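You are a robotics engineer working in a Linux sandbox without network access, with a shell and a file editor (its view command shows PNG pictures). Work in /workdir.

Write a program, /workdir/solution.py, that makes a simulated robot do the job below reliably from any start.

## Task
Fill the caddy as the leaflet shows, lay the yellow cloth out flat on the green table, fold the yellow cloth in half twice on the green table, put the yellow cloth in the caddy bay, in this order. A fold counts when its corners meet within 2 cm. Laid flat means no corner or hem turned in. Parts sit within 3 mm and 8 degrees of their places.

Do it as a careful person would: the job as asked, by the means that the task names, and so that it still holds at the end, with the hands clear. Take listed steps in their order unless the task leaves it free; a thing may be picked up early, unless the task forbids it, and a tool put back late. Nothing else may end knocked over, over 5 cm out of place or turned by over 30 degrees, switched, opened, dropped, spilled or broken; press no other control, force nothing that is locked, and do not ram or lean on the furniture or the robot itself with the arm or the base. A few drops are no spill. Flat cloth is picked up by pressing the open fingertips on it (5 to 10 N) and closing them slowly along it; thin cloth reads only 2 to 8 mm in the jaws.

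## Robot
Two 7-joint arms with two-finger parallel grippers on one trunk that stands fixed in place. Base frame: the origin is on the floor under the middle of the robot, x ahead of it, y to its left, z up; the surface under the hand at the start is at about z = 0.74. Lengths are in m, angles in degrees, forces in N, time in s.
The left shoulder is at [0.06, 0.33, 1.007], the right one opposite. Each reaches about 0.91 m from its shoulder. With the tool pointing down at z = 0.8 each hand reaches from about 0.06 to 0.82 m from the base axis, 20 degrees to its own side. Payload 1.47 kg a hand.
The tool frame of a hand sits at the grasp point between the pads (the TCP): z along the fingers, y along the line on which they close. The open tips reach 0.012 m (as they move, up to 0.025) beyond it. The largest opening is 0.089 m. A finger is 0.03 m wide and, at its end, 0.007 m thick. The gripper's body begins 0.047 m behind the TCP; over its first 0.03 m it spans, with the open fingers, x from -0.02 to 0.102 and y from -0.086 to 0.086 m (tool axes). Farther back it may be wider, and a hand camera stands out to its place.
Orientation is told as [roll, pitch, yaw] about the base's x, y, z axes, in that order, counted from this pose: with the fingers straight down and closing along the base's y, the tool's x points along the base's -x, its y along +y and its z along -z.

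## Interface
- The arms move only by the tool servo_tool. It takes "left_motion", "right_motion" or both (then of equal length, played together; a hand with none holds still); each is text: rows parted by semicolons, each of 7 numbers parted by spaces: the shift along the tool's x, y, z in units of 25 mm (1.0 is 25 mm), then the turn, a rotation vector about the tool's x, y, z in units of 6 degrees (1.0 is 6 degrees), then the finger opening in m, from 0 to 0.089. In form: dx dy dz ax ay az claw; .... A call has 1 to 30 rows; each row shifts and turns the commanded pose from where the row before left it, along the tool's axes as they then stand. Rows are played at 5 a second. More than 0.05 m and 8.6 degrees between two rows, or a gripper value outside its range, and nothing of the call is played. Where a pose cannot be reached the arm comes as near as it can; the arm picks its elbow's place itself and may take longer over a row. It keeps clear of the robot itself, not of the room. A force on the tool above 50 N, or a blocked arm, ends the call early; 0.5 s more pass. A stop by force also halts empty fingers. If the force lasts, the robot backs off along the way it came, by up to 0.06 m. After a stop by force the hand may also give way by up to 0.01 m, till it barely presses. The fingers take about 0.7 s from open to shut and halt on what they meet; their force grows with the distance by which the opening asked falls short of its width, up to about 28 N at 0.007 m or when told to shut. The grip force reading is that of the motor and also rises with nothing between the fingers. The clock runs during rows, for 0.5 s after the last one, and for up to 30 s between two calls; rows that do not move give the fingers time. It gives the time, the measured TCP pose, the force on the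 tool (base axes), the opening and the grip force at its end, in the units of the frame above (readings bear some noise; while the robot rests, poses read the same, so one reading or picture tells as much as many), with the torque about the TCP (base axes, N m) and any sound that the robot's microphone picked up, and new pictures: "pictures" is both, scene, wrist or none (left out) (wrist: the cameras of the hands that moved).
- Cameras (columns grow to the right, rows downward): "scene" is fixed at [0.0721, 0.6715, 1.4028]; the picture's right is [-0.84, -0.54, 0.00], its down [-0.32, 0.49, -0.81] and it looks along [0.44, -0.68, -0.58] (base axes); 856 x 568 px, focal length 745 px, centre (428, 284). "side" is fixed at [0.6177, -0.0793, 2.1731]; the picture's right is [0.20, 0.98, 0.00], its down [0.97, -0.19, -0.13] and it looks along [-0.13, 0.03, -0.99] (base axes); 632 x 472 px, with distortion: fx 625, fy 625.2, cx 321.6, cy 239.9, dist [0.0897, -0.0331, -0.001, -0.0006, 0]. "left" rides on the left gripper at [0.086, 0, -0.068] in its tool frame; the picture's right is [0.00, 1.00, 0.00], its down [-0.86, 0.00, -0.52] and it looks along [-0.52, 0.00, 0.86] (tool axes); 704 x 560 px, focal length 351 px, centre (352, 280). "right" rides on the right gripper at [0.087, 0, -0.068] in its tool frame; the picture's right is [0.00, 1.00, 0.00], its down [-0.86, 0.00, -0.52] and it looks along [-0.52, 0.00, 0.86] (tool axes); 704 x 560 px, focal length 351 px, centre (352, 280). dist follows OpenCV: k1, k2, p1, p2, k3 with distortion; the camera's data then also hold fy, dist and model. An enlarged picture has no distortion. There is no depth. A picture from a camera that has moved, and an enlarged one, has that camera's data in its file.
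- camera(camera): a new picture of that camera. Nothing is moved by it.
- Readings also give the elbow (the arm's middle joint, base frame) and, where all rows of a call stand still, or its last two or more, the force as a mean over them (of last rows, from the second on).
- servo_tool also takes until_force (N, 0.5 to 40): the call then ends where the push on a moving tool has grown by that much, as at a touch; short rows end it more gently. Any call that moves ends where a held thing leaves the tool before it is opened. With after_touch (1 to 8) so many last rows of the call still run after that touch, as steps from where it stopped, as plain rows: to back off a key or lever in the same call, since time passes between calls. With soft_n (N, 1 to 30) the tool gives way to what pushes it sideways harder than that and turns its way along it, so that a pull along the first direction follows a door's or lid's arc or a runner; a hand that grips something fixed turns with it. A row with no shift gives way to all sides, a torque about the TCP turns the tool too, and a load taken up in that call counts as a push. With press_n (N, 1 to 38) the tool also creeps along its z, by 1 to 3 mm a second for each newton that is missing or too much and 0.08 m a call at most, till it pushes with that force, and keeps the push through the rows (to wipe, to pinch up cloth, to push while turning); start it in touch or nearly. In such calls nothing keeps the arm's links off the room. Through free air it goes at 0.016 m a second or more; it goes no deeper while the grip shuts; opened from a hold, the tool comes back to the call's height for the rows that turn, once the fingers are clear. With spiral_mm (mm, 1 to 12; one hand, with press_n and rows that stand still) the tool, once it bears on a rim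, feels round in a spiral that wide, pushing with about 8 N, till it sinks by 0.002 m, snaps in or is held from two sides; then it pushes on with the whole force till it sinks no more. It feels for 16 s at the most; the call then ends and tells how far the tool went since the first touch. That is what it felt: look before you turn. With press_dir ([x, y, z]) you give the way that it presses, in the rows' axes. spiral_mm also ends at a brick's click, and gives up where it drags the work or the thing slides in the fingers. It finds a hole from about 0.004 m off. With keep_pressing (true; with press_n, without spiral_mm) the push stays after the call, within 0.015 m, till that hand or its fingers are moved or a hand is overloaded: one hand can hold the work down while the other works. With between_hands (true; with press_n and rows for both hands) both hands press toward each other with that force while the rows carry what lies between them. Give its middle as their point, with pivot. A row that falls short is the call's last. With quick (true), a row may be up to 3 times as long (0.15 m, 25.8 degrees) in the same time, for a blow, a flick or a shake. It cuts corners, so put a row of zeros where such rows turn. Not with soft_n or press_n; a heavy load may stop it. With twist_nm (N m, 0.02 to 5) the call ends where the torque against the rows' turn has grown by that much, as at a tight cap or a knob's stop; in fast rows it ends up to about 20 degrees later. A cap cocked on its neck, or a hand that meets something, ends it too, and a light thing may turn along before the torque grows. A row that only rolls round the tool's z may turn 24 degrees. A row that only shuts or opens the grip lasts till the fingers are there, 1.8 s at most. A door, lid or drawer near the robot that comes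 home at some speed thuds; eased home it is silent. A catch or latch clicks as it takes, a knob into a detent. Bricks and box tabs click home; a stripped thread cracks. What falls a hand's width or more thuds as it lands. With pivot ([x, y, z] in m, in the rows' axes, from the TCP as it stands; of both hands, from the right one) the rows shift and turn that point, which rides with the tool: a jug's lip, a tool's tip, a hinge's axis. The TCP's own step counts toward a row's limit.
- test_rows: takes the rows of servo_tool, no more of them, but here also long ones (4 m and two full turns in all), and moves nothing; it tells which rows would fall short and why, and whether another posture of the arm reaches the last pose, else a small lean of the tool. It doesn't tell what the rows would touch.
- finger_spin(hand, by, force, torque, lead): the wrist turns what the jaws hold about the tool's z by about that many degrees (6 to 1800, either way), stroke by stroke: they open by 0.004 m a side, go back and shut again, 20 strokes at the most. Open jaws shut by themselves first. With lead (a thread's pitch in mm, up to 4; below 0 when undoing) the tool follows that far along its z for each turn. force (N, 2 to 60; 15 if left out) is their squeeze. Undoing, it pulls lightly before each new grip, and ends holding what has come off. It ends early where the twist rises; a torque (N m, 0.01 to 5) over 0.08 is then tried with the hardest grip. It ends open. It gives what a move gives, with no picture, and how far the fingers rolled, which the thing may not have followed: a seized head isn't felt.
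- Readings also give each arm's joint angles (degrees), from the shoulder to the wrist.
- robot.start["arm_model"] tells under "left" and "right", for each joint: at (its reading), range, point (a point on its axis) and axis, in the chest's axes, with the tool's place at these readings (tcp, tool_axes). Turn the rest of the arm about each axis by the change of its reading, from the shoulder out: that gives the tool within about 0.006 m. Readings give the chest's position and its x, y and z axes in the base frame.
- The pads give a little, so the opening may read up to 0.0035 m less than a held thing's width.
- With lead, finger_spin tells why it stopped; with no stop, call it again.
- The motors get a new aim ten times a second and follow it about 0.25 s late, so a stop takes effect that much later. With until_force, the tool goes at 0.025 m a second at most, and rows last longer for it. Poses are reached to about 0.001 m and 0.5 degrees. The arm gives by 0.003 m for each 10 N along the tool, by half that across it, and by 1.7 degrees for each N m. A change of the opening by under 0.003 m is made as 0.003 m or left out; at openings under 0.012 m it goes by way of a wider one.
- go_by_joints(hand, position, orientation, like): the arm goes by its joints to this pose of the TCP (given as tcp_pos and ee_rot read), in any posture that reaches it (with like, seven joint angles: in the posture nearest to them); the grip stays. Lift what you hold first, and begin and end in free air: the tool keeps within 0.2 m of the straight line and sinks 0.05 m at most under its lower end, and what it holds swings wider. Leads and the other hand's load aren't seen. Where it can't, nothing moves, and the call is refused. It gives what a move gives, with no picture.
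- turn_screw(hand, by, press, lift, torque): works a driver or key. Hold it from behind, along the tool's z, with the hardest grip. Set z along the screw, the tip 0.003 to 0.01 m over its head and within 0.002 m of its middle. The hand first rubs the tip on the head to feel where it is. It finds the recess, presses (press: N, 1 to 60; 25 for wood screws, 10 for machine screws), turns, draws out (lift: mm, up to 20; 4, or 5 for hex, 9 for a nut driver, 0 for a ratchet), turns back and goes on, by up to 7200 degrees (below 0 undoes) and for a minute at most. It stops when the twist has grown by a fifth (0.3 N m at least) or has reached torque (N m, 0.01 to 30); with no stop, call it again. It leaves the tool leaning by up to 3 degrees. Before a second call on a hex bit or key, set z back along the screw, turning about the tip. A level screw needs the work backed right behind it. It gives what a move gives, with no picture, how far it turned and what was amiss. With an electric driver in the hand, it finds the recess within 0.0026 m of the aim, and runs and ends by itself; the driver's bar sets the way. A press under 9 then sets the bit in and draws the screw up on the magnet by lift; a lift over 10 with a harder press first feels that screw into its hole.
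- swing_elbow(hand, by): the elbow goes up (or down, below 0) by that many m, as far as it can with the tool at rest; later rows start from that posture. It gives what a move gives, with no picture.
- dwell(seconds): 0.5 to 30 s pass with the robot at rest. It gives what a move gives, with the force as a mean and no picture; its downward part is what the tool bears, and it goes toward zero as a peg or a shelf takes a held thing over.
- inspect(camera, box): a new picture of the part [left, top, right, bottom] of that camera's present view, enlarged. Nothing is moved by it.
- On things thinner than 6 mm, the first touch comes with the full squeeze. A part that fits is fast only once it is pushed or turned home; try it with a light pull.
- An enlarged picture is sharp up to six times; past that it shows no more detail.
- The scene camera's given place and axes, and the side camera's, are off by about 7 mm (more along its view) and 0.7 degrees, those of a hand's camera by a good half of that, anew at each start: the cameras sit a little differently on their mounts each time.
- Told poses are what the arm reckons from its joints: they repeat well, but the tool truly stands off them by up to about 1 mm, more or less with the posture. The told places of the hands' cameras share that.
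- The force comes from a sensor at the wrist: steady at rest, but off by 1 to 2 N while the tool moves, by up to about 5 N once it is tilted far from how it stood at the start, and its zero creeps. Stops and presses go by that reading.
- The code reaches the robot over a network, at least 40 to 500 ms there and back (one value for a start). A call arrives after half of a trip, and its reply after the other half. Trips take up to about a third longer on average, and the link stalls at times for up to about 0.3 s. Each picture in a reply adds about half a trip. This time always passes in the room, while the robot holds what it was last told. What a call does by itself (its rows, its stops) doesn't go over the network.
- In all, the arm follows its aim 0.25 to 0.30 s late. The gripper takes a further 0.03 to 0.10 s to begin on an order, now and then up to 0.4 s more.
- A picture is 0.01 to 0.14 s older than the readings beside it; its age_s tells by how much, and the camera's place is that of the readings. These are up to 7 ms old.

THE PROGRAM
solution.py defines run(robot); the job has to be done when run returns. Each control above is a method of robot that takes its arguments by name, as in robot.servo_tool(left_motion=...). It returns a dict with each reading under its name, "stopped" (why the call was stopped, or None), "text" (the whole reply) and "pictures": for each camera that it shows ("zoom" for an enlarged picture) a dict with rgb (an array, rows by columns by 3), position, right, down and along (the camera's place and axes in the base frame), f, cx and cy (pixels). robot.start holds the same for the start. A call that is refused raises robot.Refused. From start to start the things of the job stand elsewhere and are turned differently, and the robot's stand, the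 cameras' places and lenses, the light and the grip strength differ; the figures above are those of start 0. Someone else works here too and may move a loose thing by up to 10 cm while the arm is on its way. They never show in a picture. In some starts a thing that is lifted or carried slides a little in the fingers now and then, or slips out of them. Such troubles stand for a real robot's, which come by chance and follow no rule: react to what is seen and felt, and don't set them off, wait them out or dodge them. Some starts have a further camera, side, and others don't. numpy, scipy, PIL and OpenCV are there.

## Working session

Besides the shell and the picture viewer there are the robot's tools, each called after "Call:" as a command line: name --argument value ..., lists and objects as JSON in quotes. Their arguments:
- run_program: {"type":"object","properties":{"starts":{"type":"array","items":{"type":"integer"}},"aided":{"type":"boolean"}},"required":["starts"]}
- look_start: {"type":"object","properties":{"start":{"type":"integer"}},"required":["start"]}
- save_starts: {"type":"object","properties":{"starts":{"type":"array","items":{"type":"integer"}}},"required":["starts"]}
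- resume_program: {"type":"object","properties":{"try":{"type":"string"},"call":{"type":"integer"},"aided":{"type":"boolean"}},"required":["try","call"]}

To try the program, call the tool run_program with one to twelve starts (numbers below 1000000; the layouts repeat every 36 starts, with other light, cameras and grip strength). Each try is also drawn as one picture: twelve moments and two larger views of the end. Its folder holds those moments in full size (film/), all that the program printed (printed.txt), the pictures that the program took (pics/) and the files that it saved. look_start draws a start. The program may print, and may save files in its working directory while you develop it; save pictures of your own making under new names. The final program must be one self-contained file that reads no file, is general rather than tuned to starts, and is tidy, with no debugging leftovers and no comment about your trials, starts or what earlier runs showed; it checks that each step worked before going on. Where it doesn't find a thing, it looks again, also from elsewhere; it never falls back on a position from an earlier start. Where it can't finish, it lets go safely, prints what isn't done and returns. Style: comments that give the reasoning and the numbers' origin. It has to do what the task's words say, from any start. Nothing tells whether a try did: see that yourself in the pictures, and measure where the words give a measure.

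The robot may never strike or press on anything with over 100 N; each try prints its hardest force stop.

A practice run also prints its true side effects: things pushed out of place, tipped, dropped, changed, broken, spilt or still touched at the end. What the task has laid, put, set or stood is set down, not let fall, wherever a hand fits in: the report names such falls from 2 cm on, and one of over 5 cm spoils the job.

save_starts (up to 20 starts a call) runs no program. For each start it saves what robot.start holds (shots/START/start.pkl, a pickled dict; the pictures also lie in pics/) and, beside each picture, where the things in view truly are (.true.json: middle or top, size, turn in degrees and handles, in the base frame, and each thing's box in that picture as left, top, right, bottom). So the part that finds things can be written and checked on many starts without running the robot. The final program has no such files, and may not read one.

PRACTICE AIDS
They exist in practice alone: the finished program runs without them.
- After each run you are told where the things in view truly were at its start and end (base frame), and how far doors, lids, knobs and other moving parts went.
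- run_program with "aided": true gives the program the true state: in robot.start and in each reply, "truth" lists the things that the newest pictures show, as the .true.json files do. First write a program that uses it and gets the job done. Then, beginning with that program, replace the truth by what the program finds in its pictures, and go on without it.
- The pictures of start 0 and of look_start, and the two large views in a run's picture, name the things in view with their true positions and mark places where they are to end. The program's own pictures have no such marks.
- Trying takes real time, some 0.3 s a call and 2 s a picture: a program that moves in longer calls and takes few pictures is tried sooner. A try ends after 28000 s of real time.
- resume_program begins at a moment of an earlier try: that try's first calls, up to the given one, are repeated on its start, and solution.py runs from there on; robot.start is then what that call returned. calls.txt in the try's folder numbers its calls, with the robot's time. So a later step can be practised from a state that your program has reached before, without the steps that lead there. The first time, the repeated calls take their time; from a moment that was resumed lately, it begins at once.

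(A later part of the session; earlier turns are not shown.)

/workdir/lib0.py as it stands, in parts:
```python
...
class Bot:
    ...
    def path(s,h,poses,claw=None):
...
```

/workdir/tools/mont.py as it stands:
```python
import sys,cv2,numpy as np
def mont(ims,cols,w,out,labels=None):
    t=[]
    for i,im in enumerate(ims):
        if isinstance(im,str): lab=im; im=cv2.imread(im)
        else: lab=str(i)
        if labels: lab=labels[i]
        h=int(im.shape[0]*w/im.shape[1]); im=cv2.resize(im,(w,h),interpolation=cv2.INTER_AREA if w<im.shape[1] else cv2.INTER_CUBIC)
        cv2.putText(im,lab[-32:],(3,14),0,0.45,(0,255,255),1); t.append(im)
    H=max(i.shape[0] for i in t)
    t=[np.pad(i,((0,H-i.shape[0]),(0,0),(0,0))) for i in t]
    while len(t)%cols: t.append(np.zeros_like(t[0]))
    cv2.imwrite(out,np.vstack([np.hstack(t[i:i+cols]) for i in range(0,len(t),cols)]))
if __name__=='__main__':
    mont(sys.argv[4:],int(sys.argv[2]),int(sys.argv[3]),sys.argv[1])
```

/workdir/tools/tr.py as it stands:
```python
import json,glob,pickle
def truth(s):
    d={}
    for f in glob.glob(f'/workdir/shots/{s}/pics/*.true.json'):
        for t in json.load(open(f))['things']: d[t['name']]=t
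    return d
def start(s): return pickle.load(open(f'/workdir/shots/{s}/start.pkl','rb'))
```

View /workdir/v/a.png

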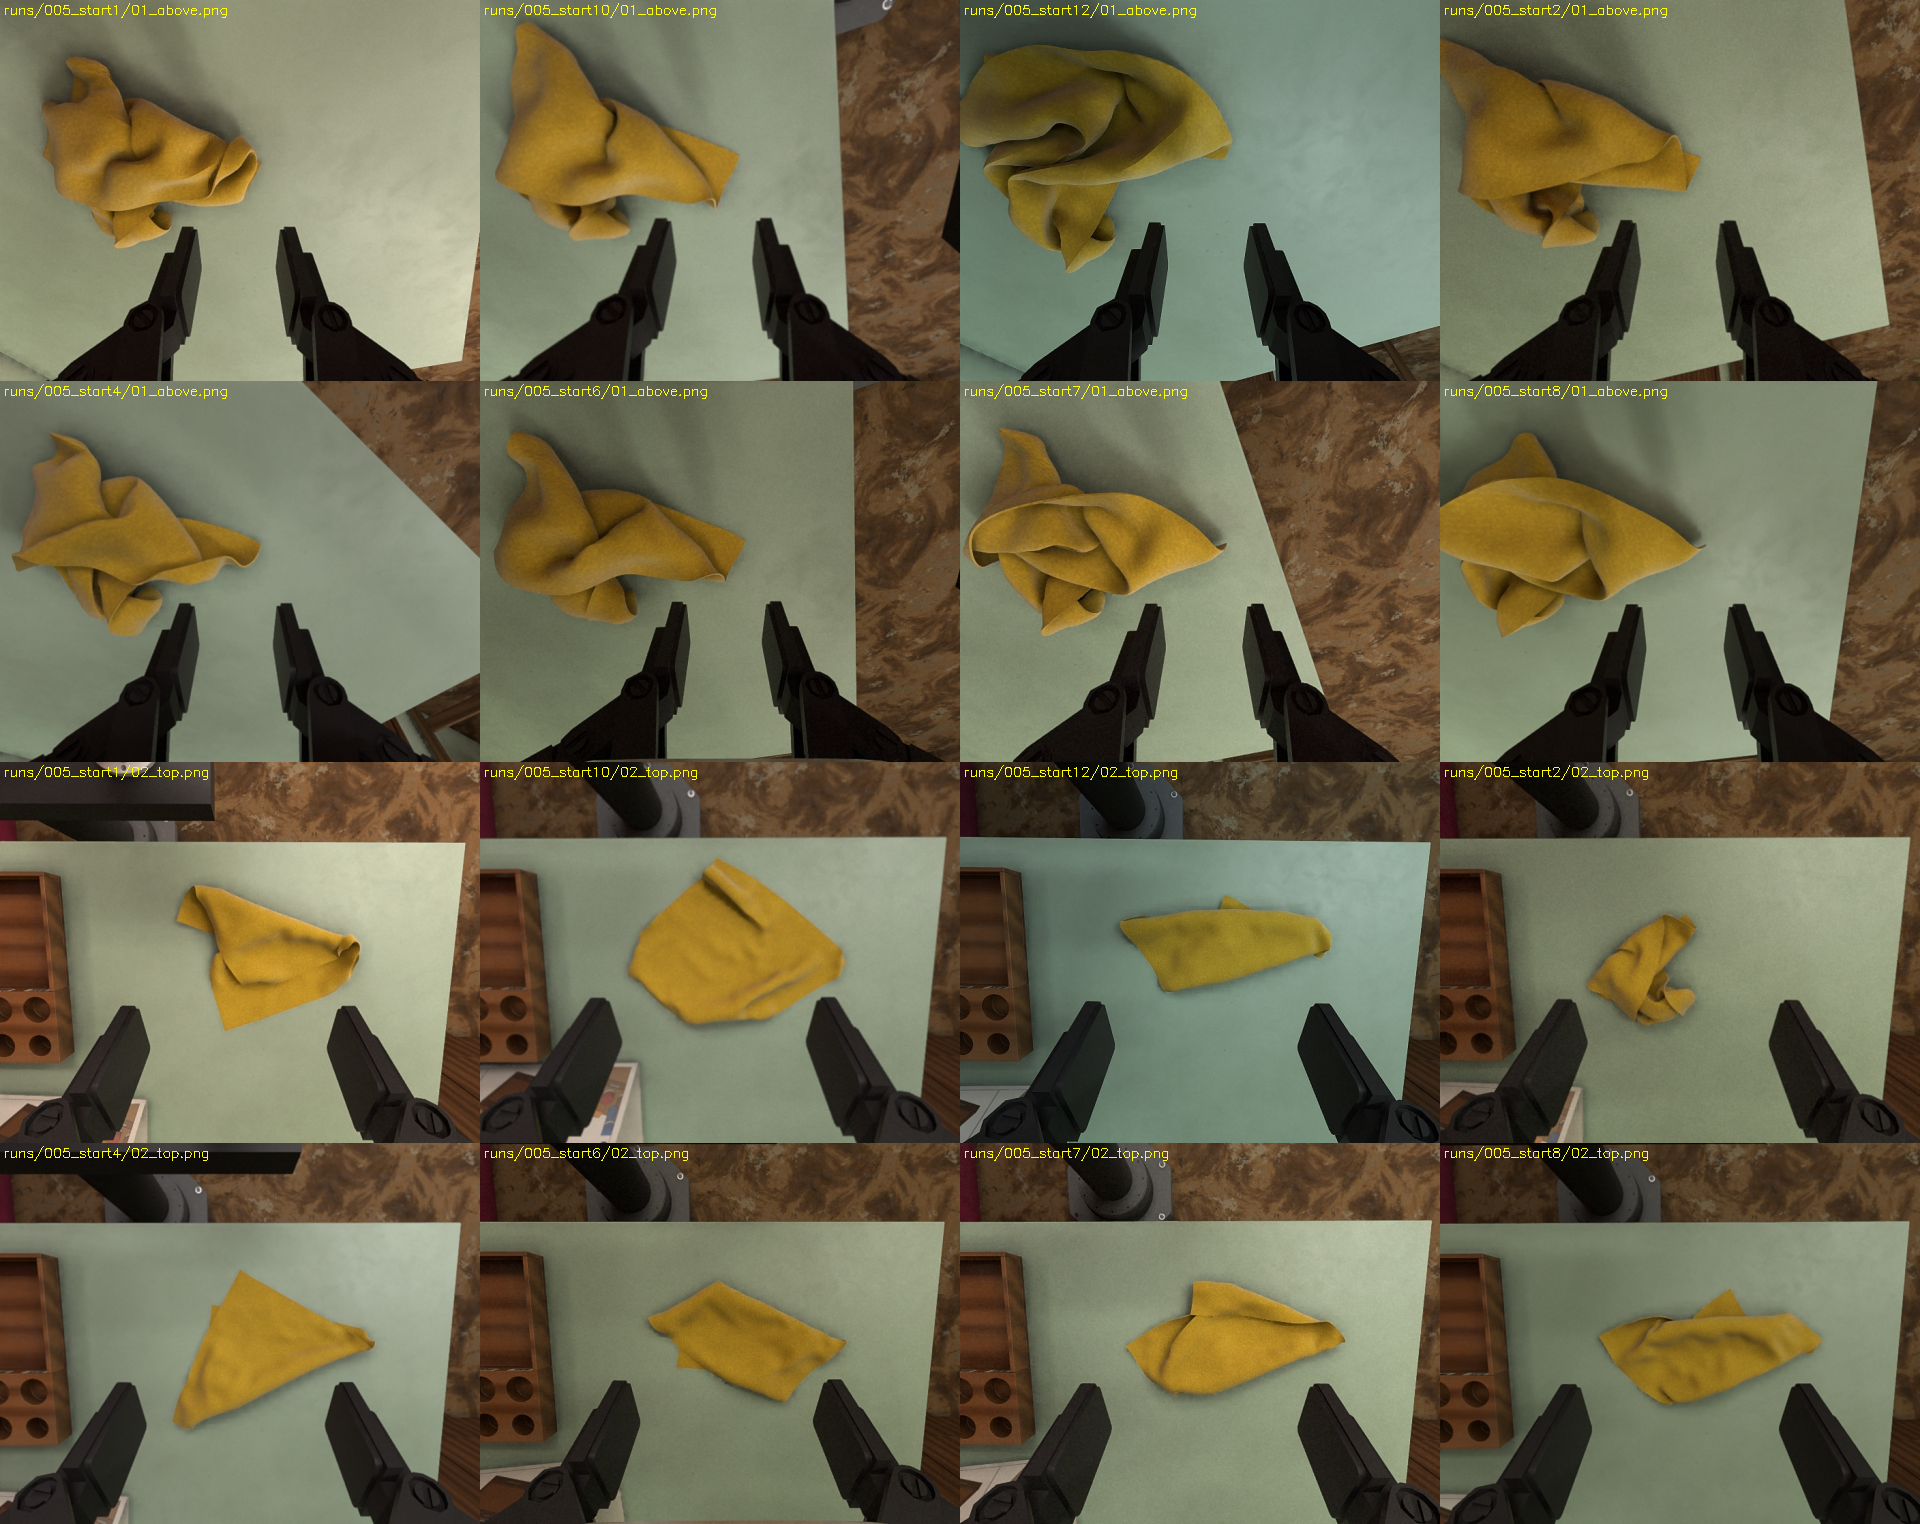

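```bash
cd /workdir; python3 - <<'E'
import sys; sys.path.insert(0,'tools')
from tr import *
import numpy as np, cv2
np.set_printoptions(precision=2,suppress=True,linewidth=160)
from scipy.spatial.transform import Rotation as Rot
R0=np.diag([-1.,1.,-1.])
def proj(p,X):
    d=np.array(X)-p['position']; z=d@p['along']; return np.array([p['cx']+p['f']*(d@p['right'])/z,p['cy']+p['f']*(d@p['down'])/z])
for s in range(36):
    st=start(s); d=truth(s); o=[]
    for c,p in st['pictures'].items(): o.append('%s%s f%d %s'%(c[0:2],p['rgb'].shape[:2],p['f'],'D' if 'dist' in p else ''))
    p=st['pictures']['left']; im=cv2.blur(p['rgb'].astype(float),(5,5))
    def col(X):
        u,v=proj(p,X).astype(int)
        if 0<=u<im.shape[1] and 0<=v<im.shape[0]: c=im[v,u]; return '%3d %.2f %.2f'%(c[0],c[1]/c[0],c[2]/c[0])
        return '-'
    cad=np.array(d['wooden caddy']['centre'])
    R=Rot.from_euler('xyz',st['left_ee_rot'],degrees=True).as_matrix()@R0
    if s%2==0: print(s,' '.join(o),'| cloth',col(d['yellow cloth']['centre']),'| caddy',col(cad+[-0.03,0.03,-0.01]),'| table',col(cad+[-0.1,0.17,-0.018]),(R.T@(p['position']-st['left_tcp_pos']))*1000)
E
```

```text
0 sc(568, 856) f745  ri(560, 704) f350  le(560, 704) f350  si(472, 632) f625 D | cloth 105 0.70 0.18 | caddy  83 0.61 0.36 | table 118 1.05 0.85 [ 86.7  -0.7 -68.2]
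2 sc(568, 856) f780  ri(560, 704) f350  le(560, 704) f350  si(472, 632) f482 D | cloth 168 0.77 0.23 | caddy  87 0.62 0.34 | table 129 1.04 0.82 [ 86.2   0.5 -68.1]
4 sc(568, 856) f635  ri(560, 704) f350  le(560, 704) f350  si(472, 632) f389 D | cloth  86 0.75 0.21 | caddy  82 0.57 0.34 | table - [ 86.92   0.55 -68.35]
6 sc(568, 856) f600  ri(560, 704) f350  le(560, 704) f350  si(472, 632) f625 D | cloth 147 0.75 0.19 | caddy  69 0.54 0.26 | table 113 1.06 0.83 [ 85.7   0.  -68.5]
8 sc(568, 856) f599  ri(560, 704) f350  le(560, 704) f350  si(472, 632) f423 D | cloth 144 0.75 0.19 | caddy  82 0.60 0.34 | table 130 1.09 0.88 [ 86.     0.05 -68.3 ]
10 sc(568, 856) f766  ri(560, 704) f350  le(560, 704) f350  si(472, 632) f625 D | cloth  94 0.69 0.20 | caddy  95 0.64 0.39 | table 128 1.07 0.89 [ 86.7    0.08 -68.3 ]
12 sc(568, 856) f780  ri(560, 704) f350  le(560, 704) f350  si(472, 632) f625 D | cloth  73 0.82 0.40 | caddy  89 0.70 0.45 | table 124 1.20 1.04 [ 86.    0.2 -68.4]
14 sc(568, 856) f642  ri(560, 704) f350  le(560, 704) f350  si(472, 632) f625 D | cloth 153 0.74 0.23 | caddy  93 0.60 0.35 | table 141 1.03 0.84 [ 87.     0.15 -68.  ]
16 sc(568, 856) f735  ri(560, 704) f350  le(560, 704) f350  si(472, 632) f467 D | cloth  75 0.68 0.13 | caddy  74 0.57 0.30 | table 111 1.06 0.84 [ 87.4    0.35 -68.4 ]
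18 sc(568, 856) f670  ri(560, 704) f350  le(560, 704) f350  si(472, 632) f619 D | cloth 103 0.76 0.20 | caddy  66 0.63 0.35 | table  96 1.10 0.88 [ 86.8  -0.3 -68.2]
20 sc(568, 856) f575  ri(560, 704) f350  le(560, 704) f350  si(472, 632) f405 D | cloth 150 0.78 0.28 | caddy  81 0.58 0.31 | table 126 1.09 0.90 [ 87.2  -0.1 -68.1]
22 sc(568, 856) f780  ri(560, 704) f350  le(560, 704) f350  si(472, 632) f484 D | cloth 146 0.75 0.21 | caddy  78 0.65 0.40 | table 131 1.07 0.87 [ 87.3   0.3 -68. ]
24 sc(568, 856) f589  ri(560, 704) f350  le(560, 704) f350  si(472, 632) f423 D | cloth 101 0.80 0.29 | caddy  84 0.66 0.41 | table 130 1.12 0.96 [ 87.   -0.1 -68.2]
26 sc(568, 856) f780  ri(560, 704) f350  le(560, 704) f350  si(472, 632) f481 D | cloth 127 0.80 0.25 | caddy  72 0.65 0.38 | table 117 1.11 0.95 [ 87.3   0.2 -68.2]
28 sc(568, 856) f780  ri(560, 704) f350  le(560, 704) f350  si(472, 632) f523 D | cloth 151 0.79 0.31 | caddy 101 0.62 0.37 | table 147 1.07 0.93 [ 86.28  -0.58 -68.25]
30 sc(568, 856) f777  ri(560, 704) f350  le(560, 704) f350  si(472, 632) f538 D | cloth 174 0.80 0.23 | caddy  95 0.63 0.37 | table 135 1.07 0.85 [ 86.4  -0.3 -68.3]
32 sc(568, 856) f780  ri(560, 704) f350  le(560, 704) f350  si(472, 632) f408 D | cloth 132 0.70 0.19 | caddy  75 0.59 0.33 | table 123 1.00 0.78 [ 86.9   0.8 -68.4]
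34 sc(568, 856) f560  ri(560, 704) f350  le(560, 704) f350  si(472, 632) f625 D | cloth 139 0.77 0.24 | caddy  65 0.56 0.28 | table 111 1.07 0.86 [ 87.2    0.35 -68.4 ]
```

```bash
mkdir -p /workdir/src; cd /workdir; cat > src/10_core.py <<'E'
import numpy as np
import cv2
from scipy.spatial.transform import Rotation

# ---------------------------------------------------------------- the robot

TABLE = 0.74                # table height, from the task's text
TIP = 0.025                 # nearly shut fingertips reach this far beyond the TCP
WIDE = 0.089                # largest opening
SHOULDER = {"left": np.array([0.06, 0.33, 1.007]), "right": np.array([0.06, -0.33, 1.007])}
# From the arm model: upper arm and forearm together are 0.649 m long; the TCP lies
# 0.247 m beyond the wrist along the tool and 0.076 m beside it.
ARM, WRIST_BACK, WRIST_SIDE = 0.649, 0.247, 0.076
DOWN = np.diag([-1.0, 1.0, -1.0])   # tool axes at roll, pitch and yaw 0


class Trouble(Exception):
    """A step did not go as planned; the caller looks again and decides anew."""


def unit(v):
    return np.asarray(v, float) / max(np.linalg.norm(v), 1e-9)


def heading(v):
    return np.degrees(np.arctan2(v[1], v[0]))


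def towards(angle):
    return np.array([np.cos(np.radians(angle)), np.sin(np.radians(angle))])


def wrap(angle, period=360.0):
    return (angle + period / 2) % period - period / 2


def lean_matrix(lean):
    return Rotation.from_rotvec([lean[1], -lean[0], 0.0], degrees=True).as_matrix()


class Pose:
    """A TCP pose: place, yaw, and lean (the level direction in which the fingers point
    away from straight down; its length is the angle). The yaw is not wrapped, so that
    a move between two poses turns the way that the last joint has room for."""

    def __init__(self, xy, z, yaw, lean=(0.0, 0.0)):
        self.p = np.array([xy[0], xy[1], z], float)
        self.yaw = float(yaw)
        self.lean = np.array(lean, float)

    @property
    def axes(self):
        return lean_matrix(self.lean) @ Rotation.from_euler("z", self.yaw, degrees=True).as_matrix() @ DOWN

    def at(self, z):
        return Pose(self.p, z, self.yaw, self.lean)

    def shifted(self, d):
        return Pose(self.p + d, self.p[2] + d[2], self.yaw, self.lean)

    def mix(self, other, t):
        p = self.p + t * (other.p - self.p)
        return Pose(p, p[2], self.yaw + t * (other.yaw - self.yaw), self.lean + t * (other.lean - self.lean))


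def azimuth(hand, p):
    return heading(np.asarray(p[:2]) - SHOULDER[hand][:2])


def mid_yaw(hand, p):
    """The yaw at which the last joint is in the middle of its range."""
    return azimuth(hand, p) + (180.0 if hand == "left" else -180.0)


def yaw_choices(hand, p, yaw, period=180.0):
    """The yaws, whole periods apart, that the last joint (175 degrees each way) allows."""
    all_turns = yaw + period * np.arange(-round(720 / period), round(720 / period) + 1)
    return [y for y in all_turns if abs(y - mid_yaw(hand, p)) <= 172]


def stretch_of(hand, pose):
    """Distance from shoulder to wrist at this pose."""
    z = pose.axes[:, 2]
    d = pose.p - WRIST_BACK * z - SHOULDER[hand]
    along = d @ z
    return np.hypot(along, np.linalg.norm(d - along * z) - WRIST_SIDE)


def reaching(hand, xy, z, yaw, spare=0.02):
    """The pose at this place with the least outward lean that brings it into reach."""
    out = towards(azimuth(hand, xy))
    for angle in range(0, 76, 3):
        pose = Pose(xy, z, yaw, angle * out)
        if stretch_of(hand, pose) <= ARM - spare:
            break
    return pose


class Rig:
    """Moves in the base frame, on top of the robot's rows."""

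    def __init__(self, robot):
        self.robot = robot
        self.now = dict(robot.start)
        self.asked = {h: 0.0 if self.width(h) < 0.012 else self.width(h) for h in SHOULDER}
        self.mount = {h: np.zeros(6) for h in SHOULDER}     # corrections of the hand cameras

    def note(self, reply):
        self.now.update(reply)
        return reply

    def width(self, hand):
        return self.now[hand + "_grip_width"]

    def force(self, hand):
        return np.array(self.now[hand + "_contact_force"], float)

    def pose(self, hand):
        p = self.now[hand + "_tcp_pos"]
        axes = Rotation.from_euler("xyz", self.now[hand + "_ee_rot"], degrees=True).as_matrix() @ DOWN
        lean = unit(axes[:2, 2]) * np.degrees(np.arccos(np.clip(-axes[2, 2], -1, 1)))
        yaw = heading(lean_matrix(lean).T @ axes @ DOWN[:, 0])
        joint = self.now[hand + "_joint angles"][6]
        near = mid_yaw(hand, p) + (joint if hand == "left" else -joint)
        return Pose(p, p[2], near + wrap(yaw - near), lean)

    def play(self, rows, **options):
        """Plays rows of any number; tells why they were stopped, or None."""
        for i in range(0, len(next(iter(rows.values()))), 30):
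            texts = {h + "_motion": ";".join(" ".join("%.5f" % v for v in row) for row in r[i:i + 30])
                     for h, r in rows.items()}
            if self.note(self.robot.servo_tool(**texts, **options))["stopped"]:
                return self.now["stopped"]
        return None

    def go(self, ways, grip=None, speed=0.22, settle=0, **options):
        """Moves one or both hands, in step, through their lists of poses."""
        ways = {h: [self.pose(h)] + (w if isinstance(w, list) else [w]) for h, w in ways.items()}
        for hand in ways if grip is not None else ():
            self.asked[hand] = grip
        rows = {h: [] for h in ways}
        turn = 16.0 if options.get("quick") else 8.0        # degrees a row; 8.6 are allowed
        for k in range(len(next(iter(ways.values()))) - 1):
            count = max(max(np.linalg.norm(w[k + 1].p - w[k].p) / (speed / 5),
                            np.hypot(w[k + 1].yaw - w[k].yaw, np.linalg.norm(w[k + 1].lean - w[k].lean)) / turn)
                        for w in ways.values())
            count = max(1, int(np.ceil(count)))
            for hand, w in ways.items():
                steps = [w[k].mix(w[k + 1], i / count) for i in range(count + 1)]
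                for a, b in zip(steps, steps[1:]):
                    spin = Rotation.from_matrix(a.axes.T @ b.axes).as_rotvec(degrees=True)
                    rows[hand].append([*(a.axes.T @ (b.p - a.p) / 0.025), *(spin / 6), self.asked[hand]])
        for hand in ways:
            rows[hand] += [[0] * 6 + [self.asked[hand]]] * settle
        return self.play(rows, **options)

    def fingers(self, hands, openings, **options):
        """Sets the openings one after the other, with the tools at rest."""
        for hand in hands:
            self.asked[hand] = openings[-1]
        return self.play({h: [[0] * 6 + [w] for w in openings] for h in hands}, **options)

    def look(self, hand):
        picture = self.note(self.robot.camera(camera=hand))["pictures"][hand]
        return View(picture, self.mount[hand], self.width(hand))


class View:
    """A picture with its pinhole camera, corrected by a shift and a turn in its own axes."""

    def __init__(self, picture, mount=np.zeros(6), opening=WIDE):
        self.rgb, self.opening = picture["rgb"], opening
        self.told_origin = np.array(picture["position"], float)
        told = np.column_stack([picture["right"], picture["down"], picture["along"]])
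        self.told_axes = Rotation.from_matrix(told).as_matrix()
        self.lens = np.array([[picture["f"], 0, picture["cx"] - 0.5], [0, picture["f"], picture["cy"] - 0.5], [0, 0, 1]])
        self.correct(mount)

    def correct(self, mount):
        self.origin = self.told_origin + self.told_axes @ mount[:3]
        self.axes = self.told_axes @ Rotation.from_rotvec(mount[3:]).as_matrix()

    def pixel(self, points):
        q = (np.asarray(points, float) - self.origin) @ self.axes @ self.lens.T
        return q[..., :2] / np.maximum(q[..., 2:], 1e-6)

    def point(self, pixels, z):
        """Where the rays through these pixels meet the level z."""
        pixels = np.asarray(pixels, float)
        rays = np.concatenate([pixels, np.ones_like(pixels[..., :1])], -1) @ np.linalg.inv(self.lens).T @ self.axes.T
        return self.origin + rays * (z - self.origin[2]) / rays[..., 2:]

    def from_above(self, image, corner, size, z, step=0.001):
        """The image laid out on the level z: rows run along x and columns along y from the corner."""
        level = np.column_stack([[0, step, 0], [step, 0, 0], np.array([*corner, z]) - self.origin])
        shape = (int(size[1] / step), int(size[0] / step))
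        return cv2.warpPerspective(image, self.lens @ self.axes.T @ level, shape,
                                   flags=cv2.INTER_LINEAR | cv2.WARP_INVERSE_MAP)
E
cat > src/dbg.py <<'E'

# ---- debugging layer
import os, json
LOG=open('log.txt','w')
def log(*a):
    LOG.write(' '.join(('%.4f'%x if isinstance(x,float) else np.array2string(x,precision=4,suppress_small=True,max_line_width=200) if isinstance(x,np.ndarray) else str(x)) for x in a)+'\n'); LOG.flush()
class Spy:
    def __init__(s,robot): s.r=robot; s.start=robot.start; s.Refused=robot.Refused; s.n=0; s.truth={}; s.clock=0; s.take(robot.start)
    def take(s,r):
        for t in r.get('truth',[]): s.truth[t['name']]=t
        s.clock=r.get('clock',s.clock)
    def __getattr__(s,name):
        f=getattr(s.r,name)
        def g(**k):
            r=f(**k); s.n+=1; s.take(r)
            hs=[h for h in('left','right') if h+'_motion' in k or k.get('hand')==h]
            o=' '.join('%s=%s'%(a,b) for a,b in k.items() if not a.endswith('_motion'))
            if name!='test_rows':
                log('  #%d %.1f %s %s'%(s.n,s.clock,name[:6],o),*['%s n%d p%s r%s F%s w%.4f g%.0f j7=%.0f'%(h[0],k.get(h+'_motion','').count(';')+1,r[h+'_tcp_pos'],r[h+'_ee_rot'],r[h+'_contact_force'],r[h+'_grip_width'],r[h+'_grasp_force'],r[h+'_joint angles'][6]) for h in hs if h+'_tcp_pos' in r],*(['STOP',r['stopped']] if r.get('stopped') else []),
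                    *[l for l in r['text'].split('\n') if ('short' in l or 'sound' in l or 'heard' in l) and name=='servo_tool'])
            return r
        return g
SPY=None
def cloth_truth():
    c=SPY.truth.get('yellow cloth') if SPY else None
    return (np.array(c['own_corners']),c['lies_open']) if c else (None,None)
NS=[0]
def save(name,img):
    NS[0]+=1; cv2.imwrite('d%02d_%s.jpg'%(NS[0],name),np.ascontiguousarray(img[...,::-1]))
E
python3 - <<'E'
import sys; sys.path.insert(0,'/workdir/tools')
from tr import *
open('/workdir/src/layouts.py','w').write('LAYOUTS=%r\n'%[truth(s)['black cream jar']['centre'][:2] for s in range(36)]+'''
def layout():
    c=np.array(SPY.truth['black cream jar']['centre'][:2]); return int(np.argmin(np.linalg.norm(np.array(LAYOUTS)-c,axis=1)))
''')
E
cat > tools/seg.py <<'E'
import sys,json,glob; sys.path.insert(0,'/workdir/tools')
exec(open('/workdir/src/10_core.py').read())
from mont import mont
def load(png):
    p=json.load(open(png[:-4]+'.json')); p['rgb']=cv2.imread(png)[...,::-1].copy(); return View(p)
E
python3 - <<'E'
exec(open('/workdir/tools/seg.py').read())
ims=[]
for f in ['runs/005_start12','runs/005_start1','runs/005_start4','runs/005_start8']:
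  for png in sorted(glob.glob('/workdir/'+f+'/pics/*_left.png'))[1:]:
    v=load(png); a=cv2.GaussianBlur(v.rgb.astype(np.float32),(0,0),1.0)
    g=(a[...,1]>a[...,0])&(a[...,1]>a[...,2]*1.05)&(a[...,1]>50)
    t=np.median(a[g]/a[g].sum(1,keepdims=True),0); a=a*(np.array([1,1.06,.85])/2.91/t)
    y=(a[...,1]-a[...,2])/(a.sum(2)+20)
    ims.append(cv2.applyColorMap(np.clip(y/0.3*255,0,255).astype(np.uint8),cv2.COLORMAP_JET))
mont(ims,4,400,'/workdir/v/a.png')
E
```

```text
(no output)
```

View /workdir/v/a.png

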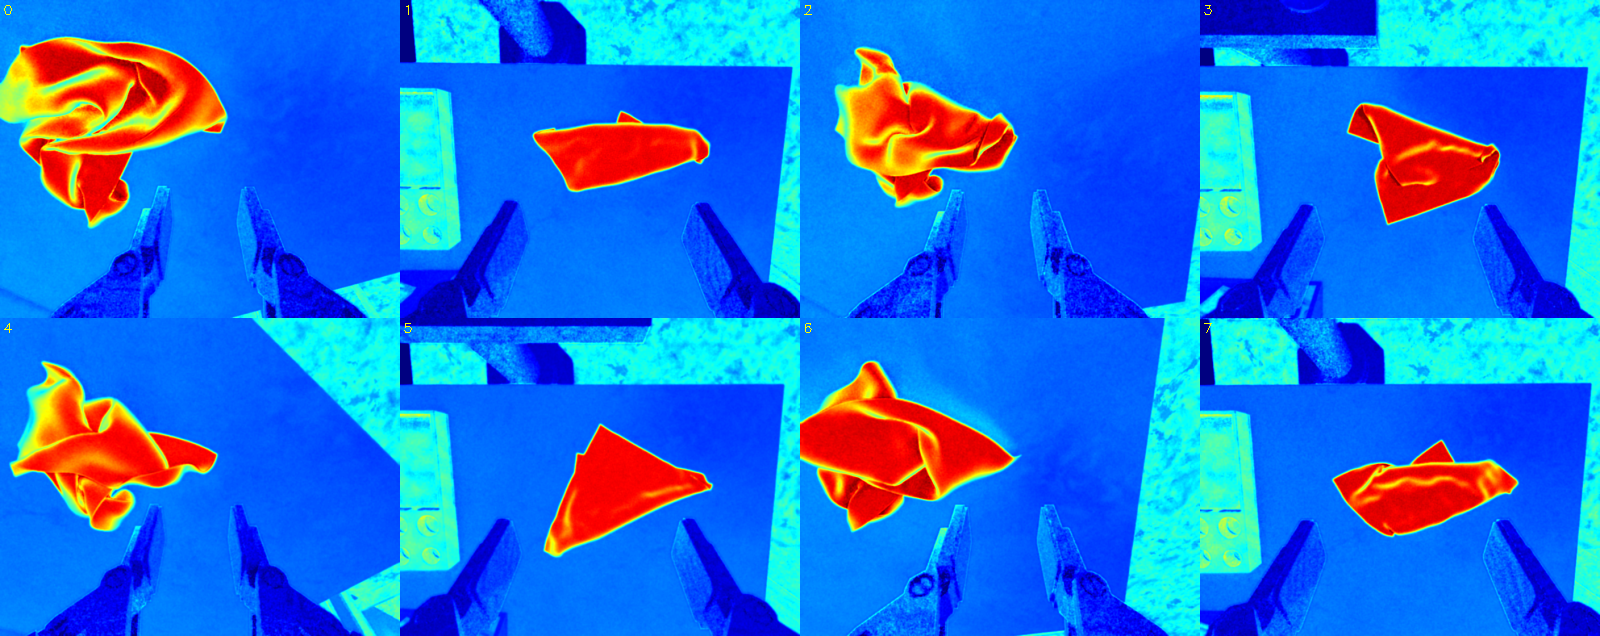

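```bash
cd /workdir; cat > src/20_see.py <<'E'


# ---------------------------------------------------------------- colours

TABLE_TINT = np.array([1.0, 1.06, 0.85]) / 2.91     # the green table's share of red, green and blue


def balanced(rgb, blur=0.8):
    """The picture with its colour cast taken out; the green table serves as the grey card."""
    image = cv2.GaussianBlur(rgb.astype(np.float32), (0, 0), blur)
    flat = image[::4, ::4].reshape(-1, 3)
    flat = flat[flat[:, 1] > 45]
    share = flat / flat.sum(1, keepdims=True)
    tint = TABLE_TINT
    for radius in (0.06, 0.04, 0.02):
        near = (np.linalg.norm(share - tint, axis=1) < radius) & (share[:, 1] > share[:, [0, 2]].mean(1) + 0.02)
        if near.sum() > 100:
            tint = np.median(share[near], 0)
    return image * (TABLE_TINT / tint).astype(np.float32)


def yellowness(image):
    """About 0.27 on the cloth, 0.07 on the table, 0.12 on the floor and 0.14 on the caddy."""
    return (image[..., 1] - image[..., 2]) / (image.sum(2) + 20)
E
cat > exp1.py <<'E'

class Outline:
    def __init__(s,view,corner,size):
        s.corner=np.array(corner); im=balanced(view.rgb)
        s.yel=view.from_above(yellowness(im),corner,size,TABLE+0.002); s.rgb=view.from_above(view.rgb,corner,size,TABLE+0.002)
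        n,lab,st,_=cv2.connectedComponentsWithStats(cv2.morphologyEx((s.yel>0.17).astype(np.uint8),cv2.MORPH_CLOSE,np.ones((3,3))))
        k=max(range(1,n),key=lambda i:(s.yel[lab==i]>0.23).sum())
        c=max(cv2.findContours((lab==k).astype(np.uint8),cv2.RETR_EXTERNAL,cv2.CHAIN_APPROX_NONE)[0],key=len)
        s.area=cv2.contourArea(c)*1e-6
        p=c[:,0,::-1]*0.001+s.corner
        from scipy.ndimage import gaussian_filter1d
        p=gaussian_filter1d(p,1.0,axis=0,mode='wrap')
        d=np.r_[0,np.cumsum(np.linalg.norm(np.diff(np.vstack([p,p[:1]]),axis=0),axis=1))]
        t=np.arange(0,d[-1],0.001); p=np.column_stack([np.interp(t,d[:-1],p[:,i]) for i in(0,1)])
        if np.sum(p[:,0]*np.roll(p[:,1],-1)-p[:,1]*np.roll(p[:,0],-1))<0: p=p[::-1]
        s.p=p; s.centre=p.mean(0); s.N=len(p)
        a=np.roll(p,15,0)-p; b=np.roll(p,-15,0)-p
        s.ang=np.degrees(np.arctan2(b[:,0]*a[:,1]-b[:,1]*a[:,0],(a*b).sum(1)))%360
        s.vs=[i for i in range(s.N) if s.ang[i]<145 and s.ang[i]<=s.ang[np.arange(i-12,i+13)%s.N].min()]
    def dirs(s,i,n=30):
        return unit(s.p[(i+n)%s.N]-s.p[(i+5)%s.N]),unit(s.p[(i-n)%s.N]-s.p[(i-5)%s.N])
    def show(s,name,marks=()):
        im=np.clip(s.rgb*1.3,0,255).astype(np.uint8); px=lambda q:tuple(int(v) for v in((np.array(q[:2])-s.corner)*1000)[::-1])
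        for i in s.vs: cv2.circle(im,px(s.p[i]),2,(0,0,255),-1)
        tc,op=cloth_truth()
        if tc is not None:
            for q in tc: cv2.circle(im,px(q),6,(255,0,0),1)
            cv2.putText(im,'%.2f A%.4f'%(op,s.area),(5,500),0,0.9,(255,255,255),2)
        for m in marks:
            c,u=m[:2]; v=np.array([-u[1],u[0]])
            for sg in(-1,1): cv2.line(im,px(c+sg*u*OPEN/2-v*0.015),px(c+sg*u*OPEN/2+v*0.015),(255,0,255),2)
        save(name,im); log(name,'area',s.area,'truth',op,tc.tolist() if tc is not None else None)

OPEN=0.036; L=0.29
def pick_yaw(hand,xy,u,near):
    return min(yaw_choices(hand,xy,heading(u)-90),key=lambda y:abs(y-near))
def pinch(rig,poses):
    hands=list(poses)
    rig.go({h:[p.at(max(TABLE+0.11,min(rig.pose(h).p[2],TABLE+0.16))),p.at(TABLE+0.06)] for h,p in poses.items()},grip=OPEN)
    rig.go({h:p.at(TABLE+TIP+0.002) for h,p in poses.items()},speed=0.06)
    v=VAR%4
    for h in hands:
        if v==0: rig.fingers([h],[OPEN,OPEN,0.028,0.02,0.012,0.0,0.0],press_n=7)
        if v==1:
            rig.fingers([h],[OPEN,OPEN,0.028,0.02,0.012,0.005],press_n=7); rig.go({h:poses[h].at(TABLE+TIP+0.008)},speed=0.05); rig.fingers([h],[0.0,0.0])
        if v==2: rig.fingers([h],[OPEN,OPEN,OPEN,0.0,0.0],press_n=7)
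        if v==3: rig.fingers([h],[OPEN,OPEN,0.028,0.02,0.012,0.0,0.0],press_n=4)
    st=rig.go({h:p.at(TABLE+0.06) for h,p in poses.items()},speed=0.08)
    log('PINCH',v,[(h,rig.width(h),rig.now[h+'_grasp_force']) for h in hands],st,cloth_truth()[0].tolist())
    print('P',[(h[0],rig.width(h),rig.now[h+'_grasp_force']) for h in hands],end=' ')
    if st or min(rig.width(h) for h in hands)<0.0007: raise Trouble('lost')
def release(rig,hands):
    rig.fingers(hands,[0.02,0.04])
    rig.go({h:rig.pose(h).shifted([0,0,0.07]) for h in hands},speed=0.12)
def survey(rig,C):
    cam=np.array([C[0]-0.02,C[1]+0.36]); yaw=rig.pose('left').yaw; yaw=np.clip(yaw,45,270)
    ax=Pose(cam,0,yaw).axes; lean=ax[:2,0]*27
    p=Pose(cam,0,yaw,lean); off=p.axes@np.array([0.086,0,-0.068])
    # camera shifted so that the cloth lies clear of the fingers
    xy=cam-ax[:2,0]*0.06-off[:2]
    rig.go({'left':[rig.pose('left').at(max(rig.pose('left').p[2],0.9)),Pose(xy,TABLE+0.36,yaw,lean)]},grip=WIDE,settle=1)
    return Outline(rig.look('left'),C+[-0.26,0.08],(0.52,0.64))
def lay(rig,C,d,yl,yr,limit):
    front=C[0]-0.2; xs=max(front-0.03,0.25); xe=front+L+0.015; y0=C[1]+0.185; top=TABLE+TIP+0.33
    def both(x,z,d): return {'right':reaching('right',(x,y0),z,yr),'left':reaching('left',(x,y0+d),z,yl)}
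    def path(pts,d): 
        w=[both(x,z,d) for x,z in pts]; return {h:[q[h] for q in w] for h in('left','right')}
    pl,pr=rig.pose('left'),rig.pose('right')
    d0=np.linalg.norm(pl.p-pr.p); d=min(d,max(d0,0.2))
    up={'left':pl.at(0.92),'right':pr.at(0.92)}; m=both(xs+0.08,top,d)
    st=rig.go({h:[up[h],m[h]] for h in up})
    if st: raise Trouble(st)
    st=rig.go({'left':reaching('left',(xs+0.08,y0+limit),top,yl)},speed=0.025,until_force=3)
    d=rig.pose('left').p[1]-y0-(0.008 if st else 0); log('STRETCH',d0,d,st); print('S %.3f %.3f'%(d0,d),end=' ')
    rig.go(path([(xs+0.08,top)],d)); save('hang',rig.note(rig.robot.camera(camera='scene'))['pictures']['scene']['rgb'])
    st=rig.go(path([(xs,top),(xs,top-0.06),(xs+0.05,top-0.12),(xe-0.08,TABLE+0.07),(xe-0.02,TABLE+0.035),(xe,TABLE+TIP+0.006)],d),speed=0.15)
    if st: raise Trouble(st)
def edge_grasp(o,i,e):
    """corner i, hem direction e: fingers close across that hem"""
    a,b=o.dirs(i); n=np.array([-e[1],e[0]]); n*=np.sign(n@(a+b))
    return o.p[i]+e*0.018+n*(OPEN/2-0.003),n
def run(robot):
    global SPY,VAR
    SPY=robot=Spy(robot); rig=Rig(robot); VAR=layout(); C=np.array(SPY.truth['wooden caddy']['centre'][:2])
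    try:
        rig.go({'right':reaching('right',C+[-0.15,-0.02],1.0,-60)})
        o=survey(rig,C)
        i=np.argmax(np.linalg.norm(o.p-o.centre,axis=1)); u=unit(o.centre-o.p[i]); g=o.p[i]+u*(OPEN/2-0.003); o.show('crumple',[(g,u)])
        pinch(rig,{'left':Pose(g,0,pick_yaw('left',g,u,110))})
        tip=C+[-0.09,0.17]; e=unit([0.12,1]); yaw=min(yaw_choices('left',tip+0.45*e,heading(e)-90),key=lambda y:abs(y-rig.pose('left').yaw))
        rig.go({'left':[rig.pose('left').at(0.9),reaching('left',tip-0.04*e,1.2,yaw),reaching('left',tip-0.02*e,1.17,yaw),reaching('left',tip+0.12*e,1.09,yaw),reaching('left',tip+0.42*e,TABLE+TIP+0.01,yaw)]},speed=0.2)
        release(rig,['left'])
        o=survey(rig,C); A=tip+0.42*e
        i=np.argmax(np.linalg.norm(o.p-A,axis=1)); u=unit(sum(o.dirs(i))); gr=o.p[i]+u*(OPEN/2-0.003)
        ax=unit(A-o.p[i]); n=np.array([-ax[1],ax[0]])
        j=max((np.argmax(o.p@n),np.argmin(o.p@n)),key=lambda j:np.linalg.norm(o.p[j]-o.p[i]))
        ul=unit(sum(o.dirs(j))); gl=o.p[j]+ul*(OPEN/2-0.003); o.show('kite',[(gr,u),(gl,ul)])
        pinch(rig,{'right':Pose(gr,0,pick_yaw('right',gr,u,-90))})
        rig.go({'right':rig.pose('right').at(TABLE+TIP+0.01)})
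        rig.go({'right':Pose(rig.pose('right').p,TABLE+TIP+0.015,rig.pose('right').yaw,(0,30))})
        pinch(rig,{'left':Pose(gl,0,pick_yaw('left',gl,ul,200))})
        yr=-90
        for rnd in range(2):
            yl=min((90,270),key=lambda y:abs(y-rig.pose('left').yaw))
            lay(rig,C,0.4,yl,yr,0.39)
            release(rig,['left'])
            o=survey(rig,C); A=rig.pose('right').p[:2]
            r=np.linalg.norm(o.p-A,axis=1); phi=np.array([heading(q-A)%360 for q in o.p])
            cand=[k for k in o.vs if r[k]>0.2]; j=max(cand,key=lambda k:phi[k])
            gl,ul=edge_grasp(o,j,unit(A-o.p[j])); o.show('laid',[(gl,ul)]); print('open',cloth_truth()[1])
            if cloth_truth()[1]>0.85 or rnd==1: break
            pinch(rig,{'left':Pose(gl,0,pick_yaw('left',gl,ul,180))})
        release(rig,['right']); rig.go({'right':reaching('right',C+[-0.15,0.0],0.98,-90)})
        o=survey(rig,C)
        i=np.argmin(o.p@[1,1]); j=np.argmin(o.p@[1,-1]); e=unit(o.p[j]-o.p[i])
        gr,ur=edge_grasp(o,i,e); gl,ul=edge_grasp(o,j,-e); o.show('free',[(gr,ur),(gl,ul)]); print('open',cloth_truth()[1])
        pinch(rig,{'left':Pose(gl,0,pick_yaw('left',gl,ul,rig.pose('left').yaw)),'right':Pose(gr,0,pick_yaw('right',gr,ur,-90))})
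        lay(rig,C,0.4,min((90,270),key=lambda y:abs(y-rig.pose('left').yaw)),-90,0.30)
        release(rig,['left','right']); rig.go({'right':reaching('right',C+[-0.15,0.0],0.98,-90)})
        o=survey(rig,C); o.show('second'); print('open',cloth_truth()[1])
    except Trouble as t: print('TROUBLE',t)
E
cat > tools/last.sh <<'E'
#!/bin/bash
# directories of the last run_program call
n=$(ls /workdir/runs | tail -1 | cut -d_ -f1); ls -dv /workdir/runs/${1:-$n}_*
E
chmod +x tools/last.sh; cat src/10_core.py src/20_see.py src/dbg.py src/layouts.py exp1.py > solution.py; python3 -c "import solution"
```

```text
(no output)
```

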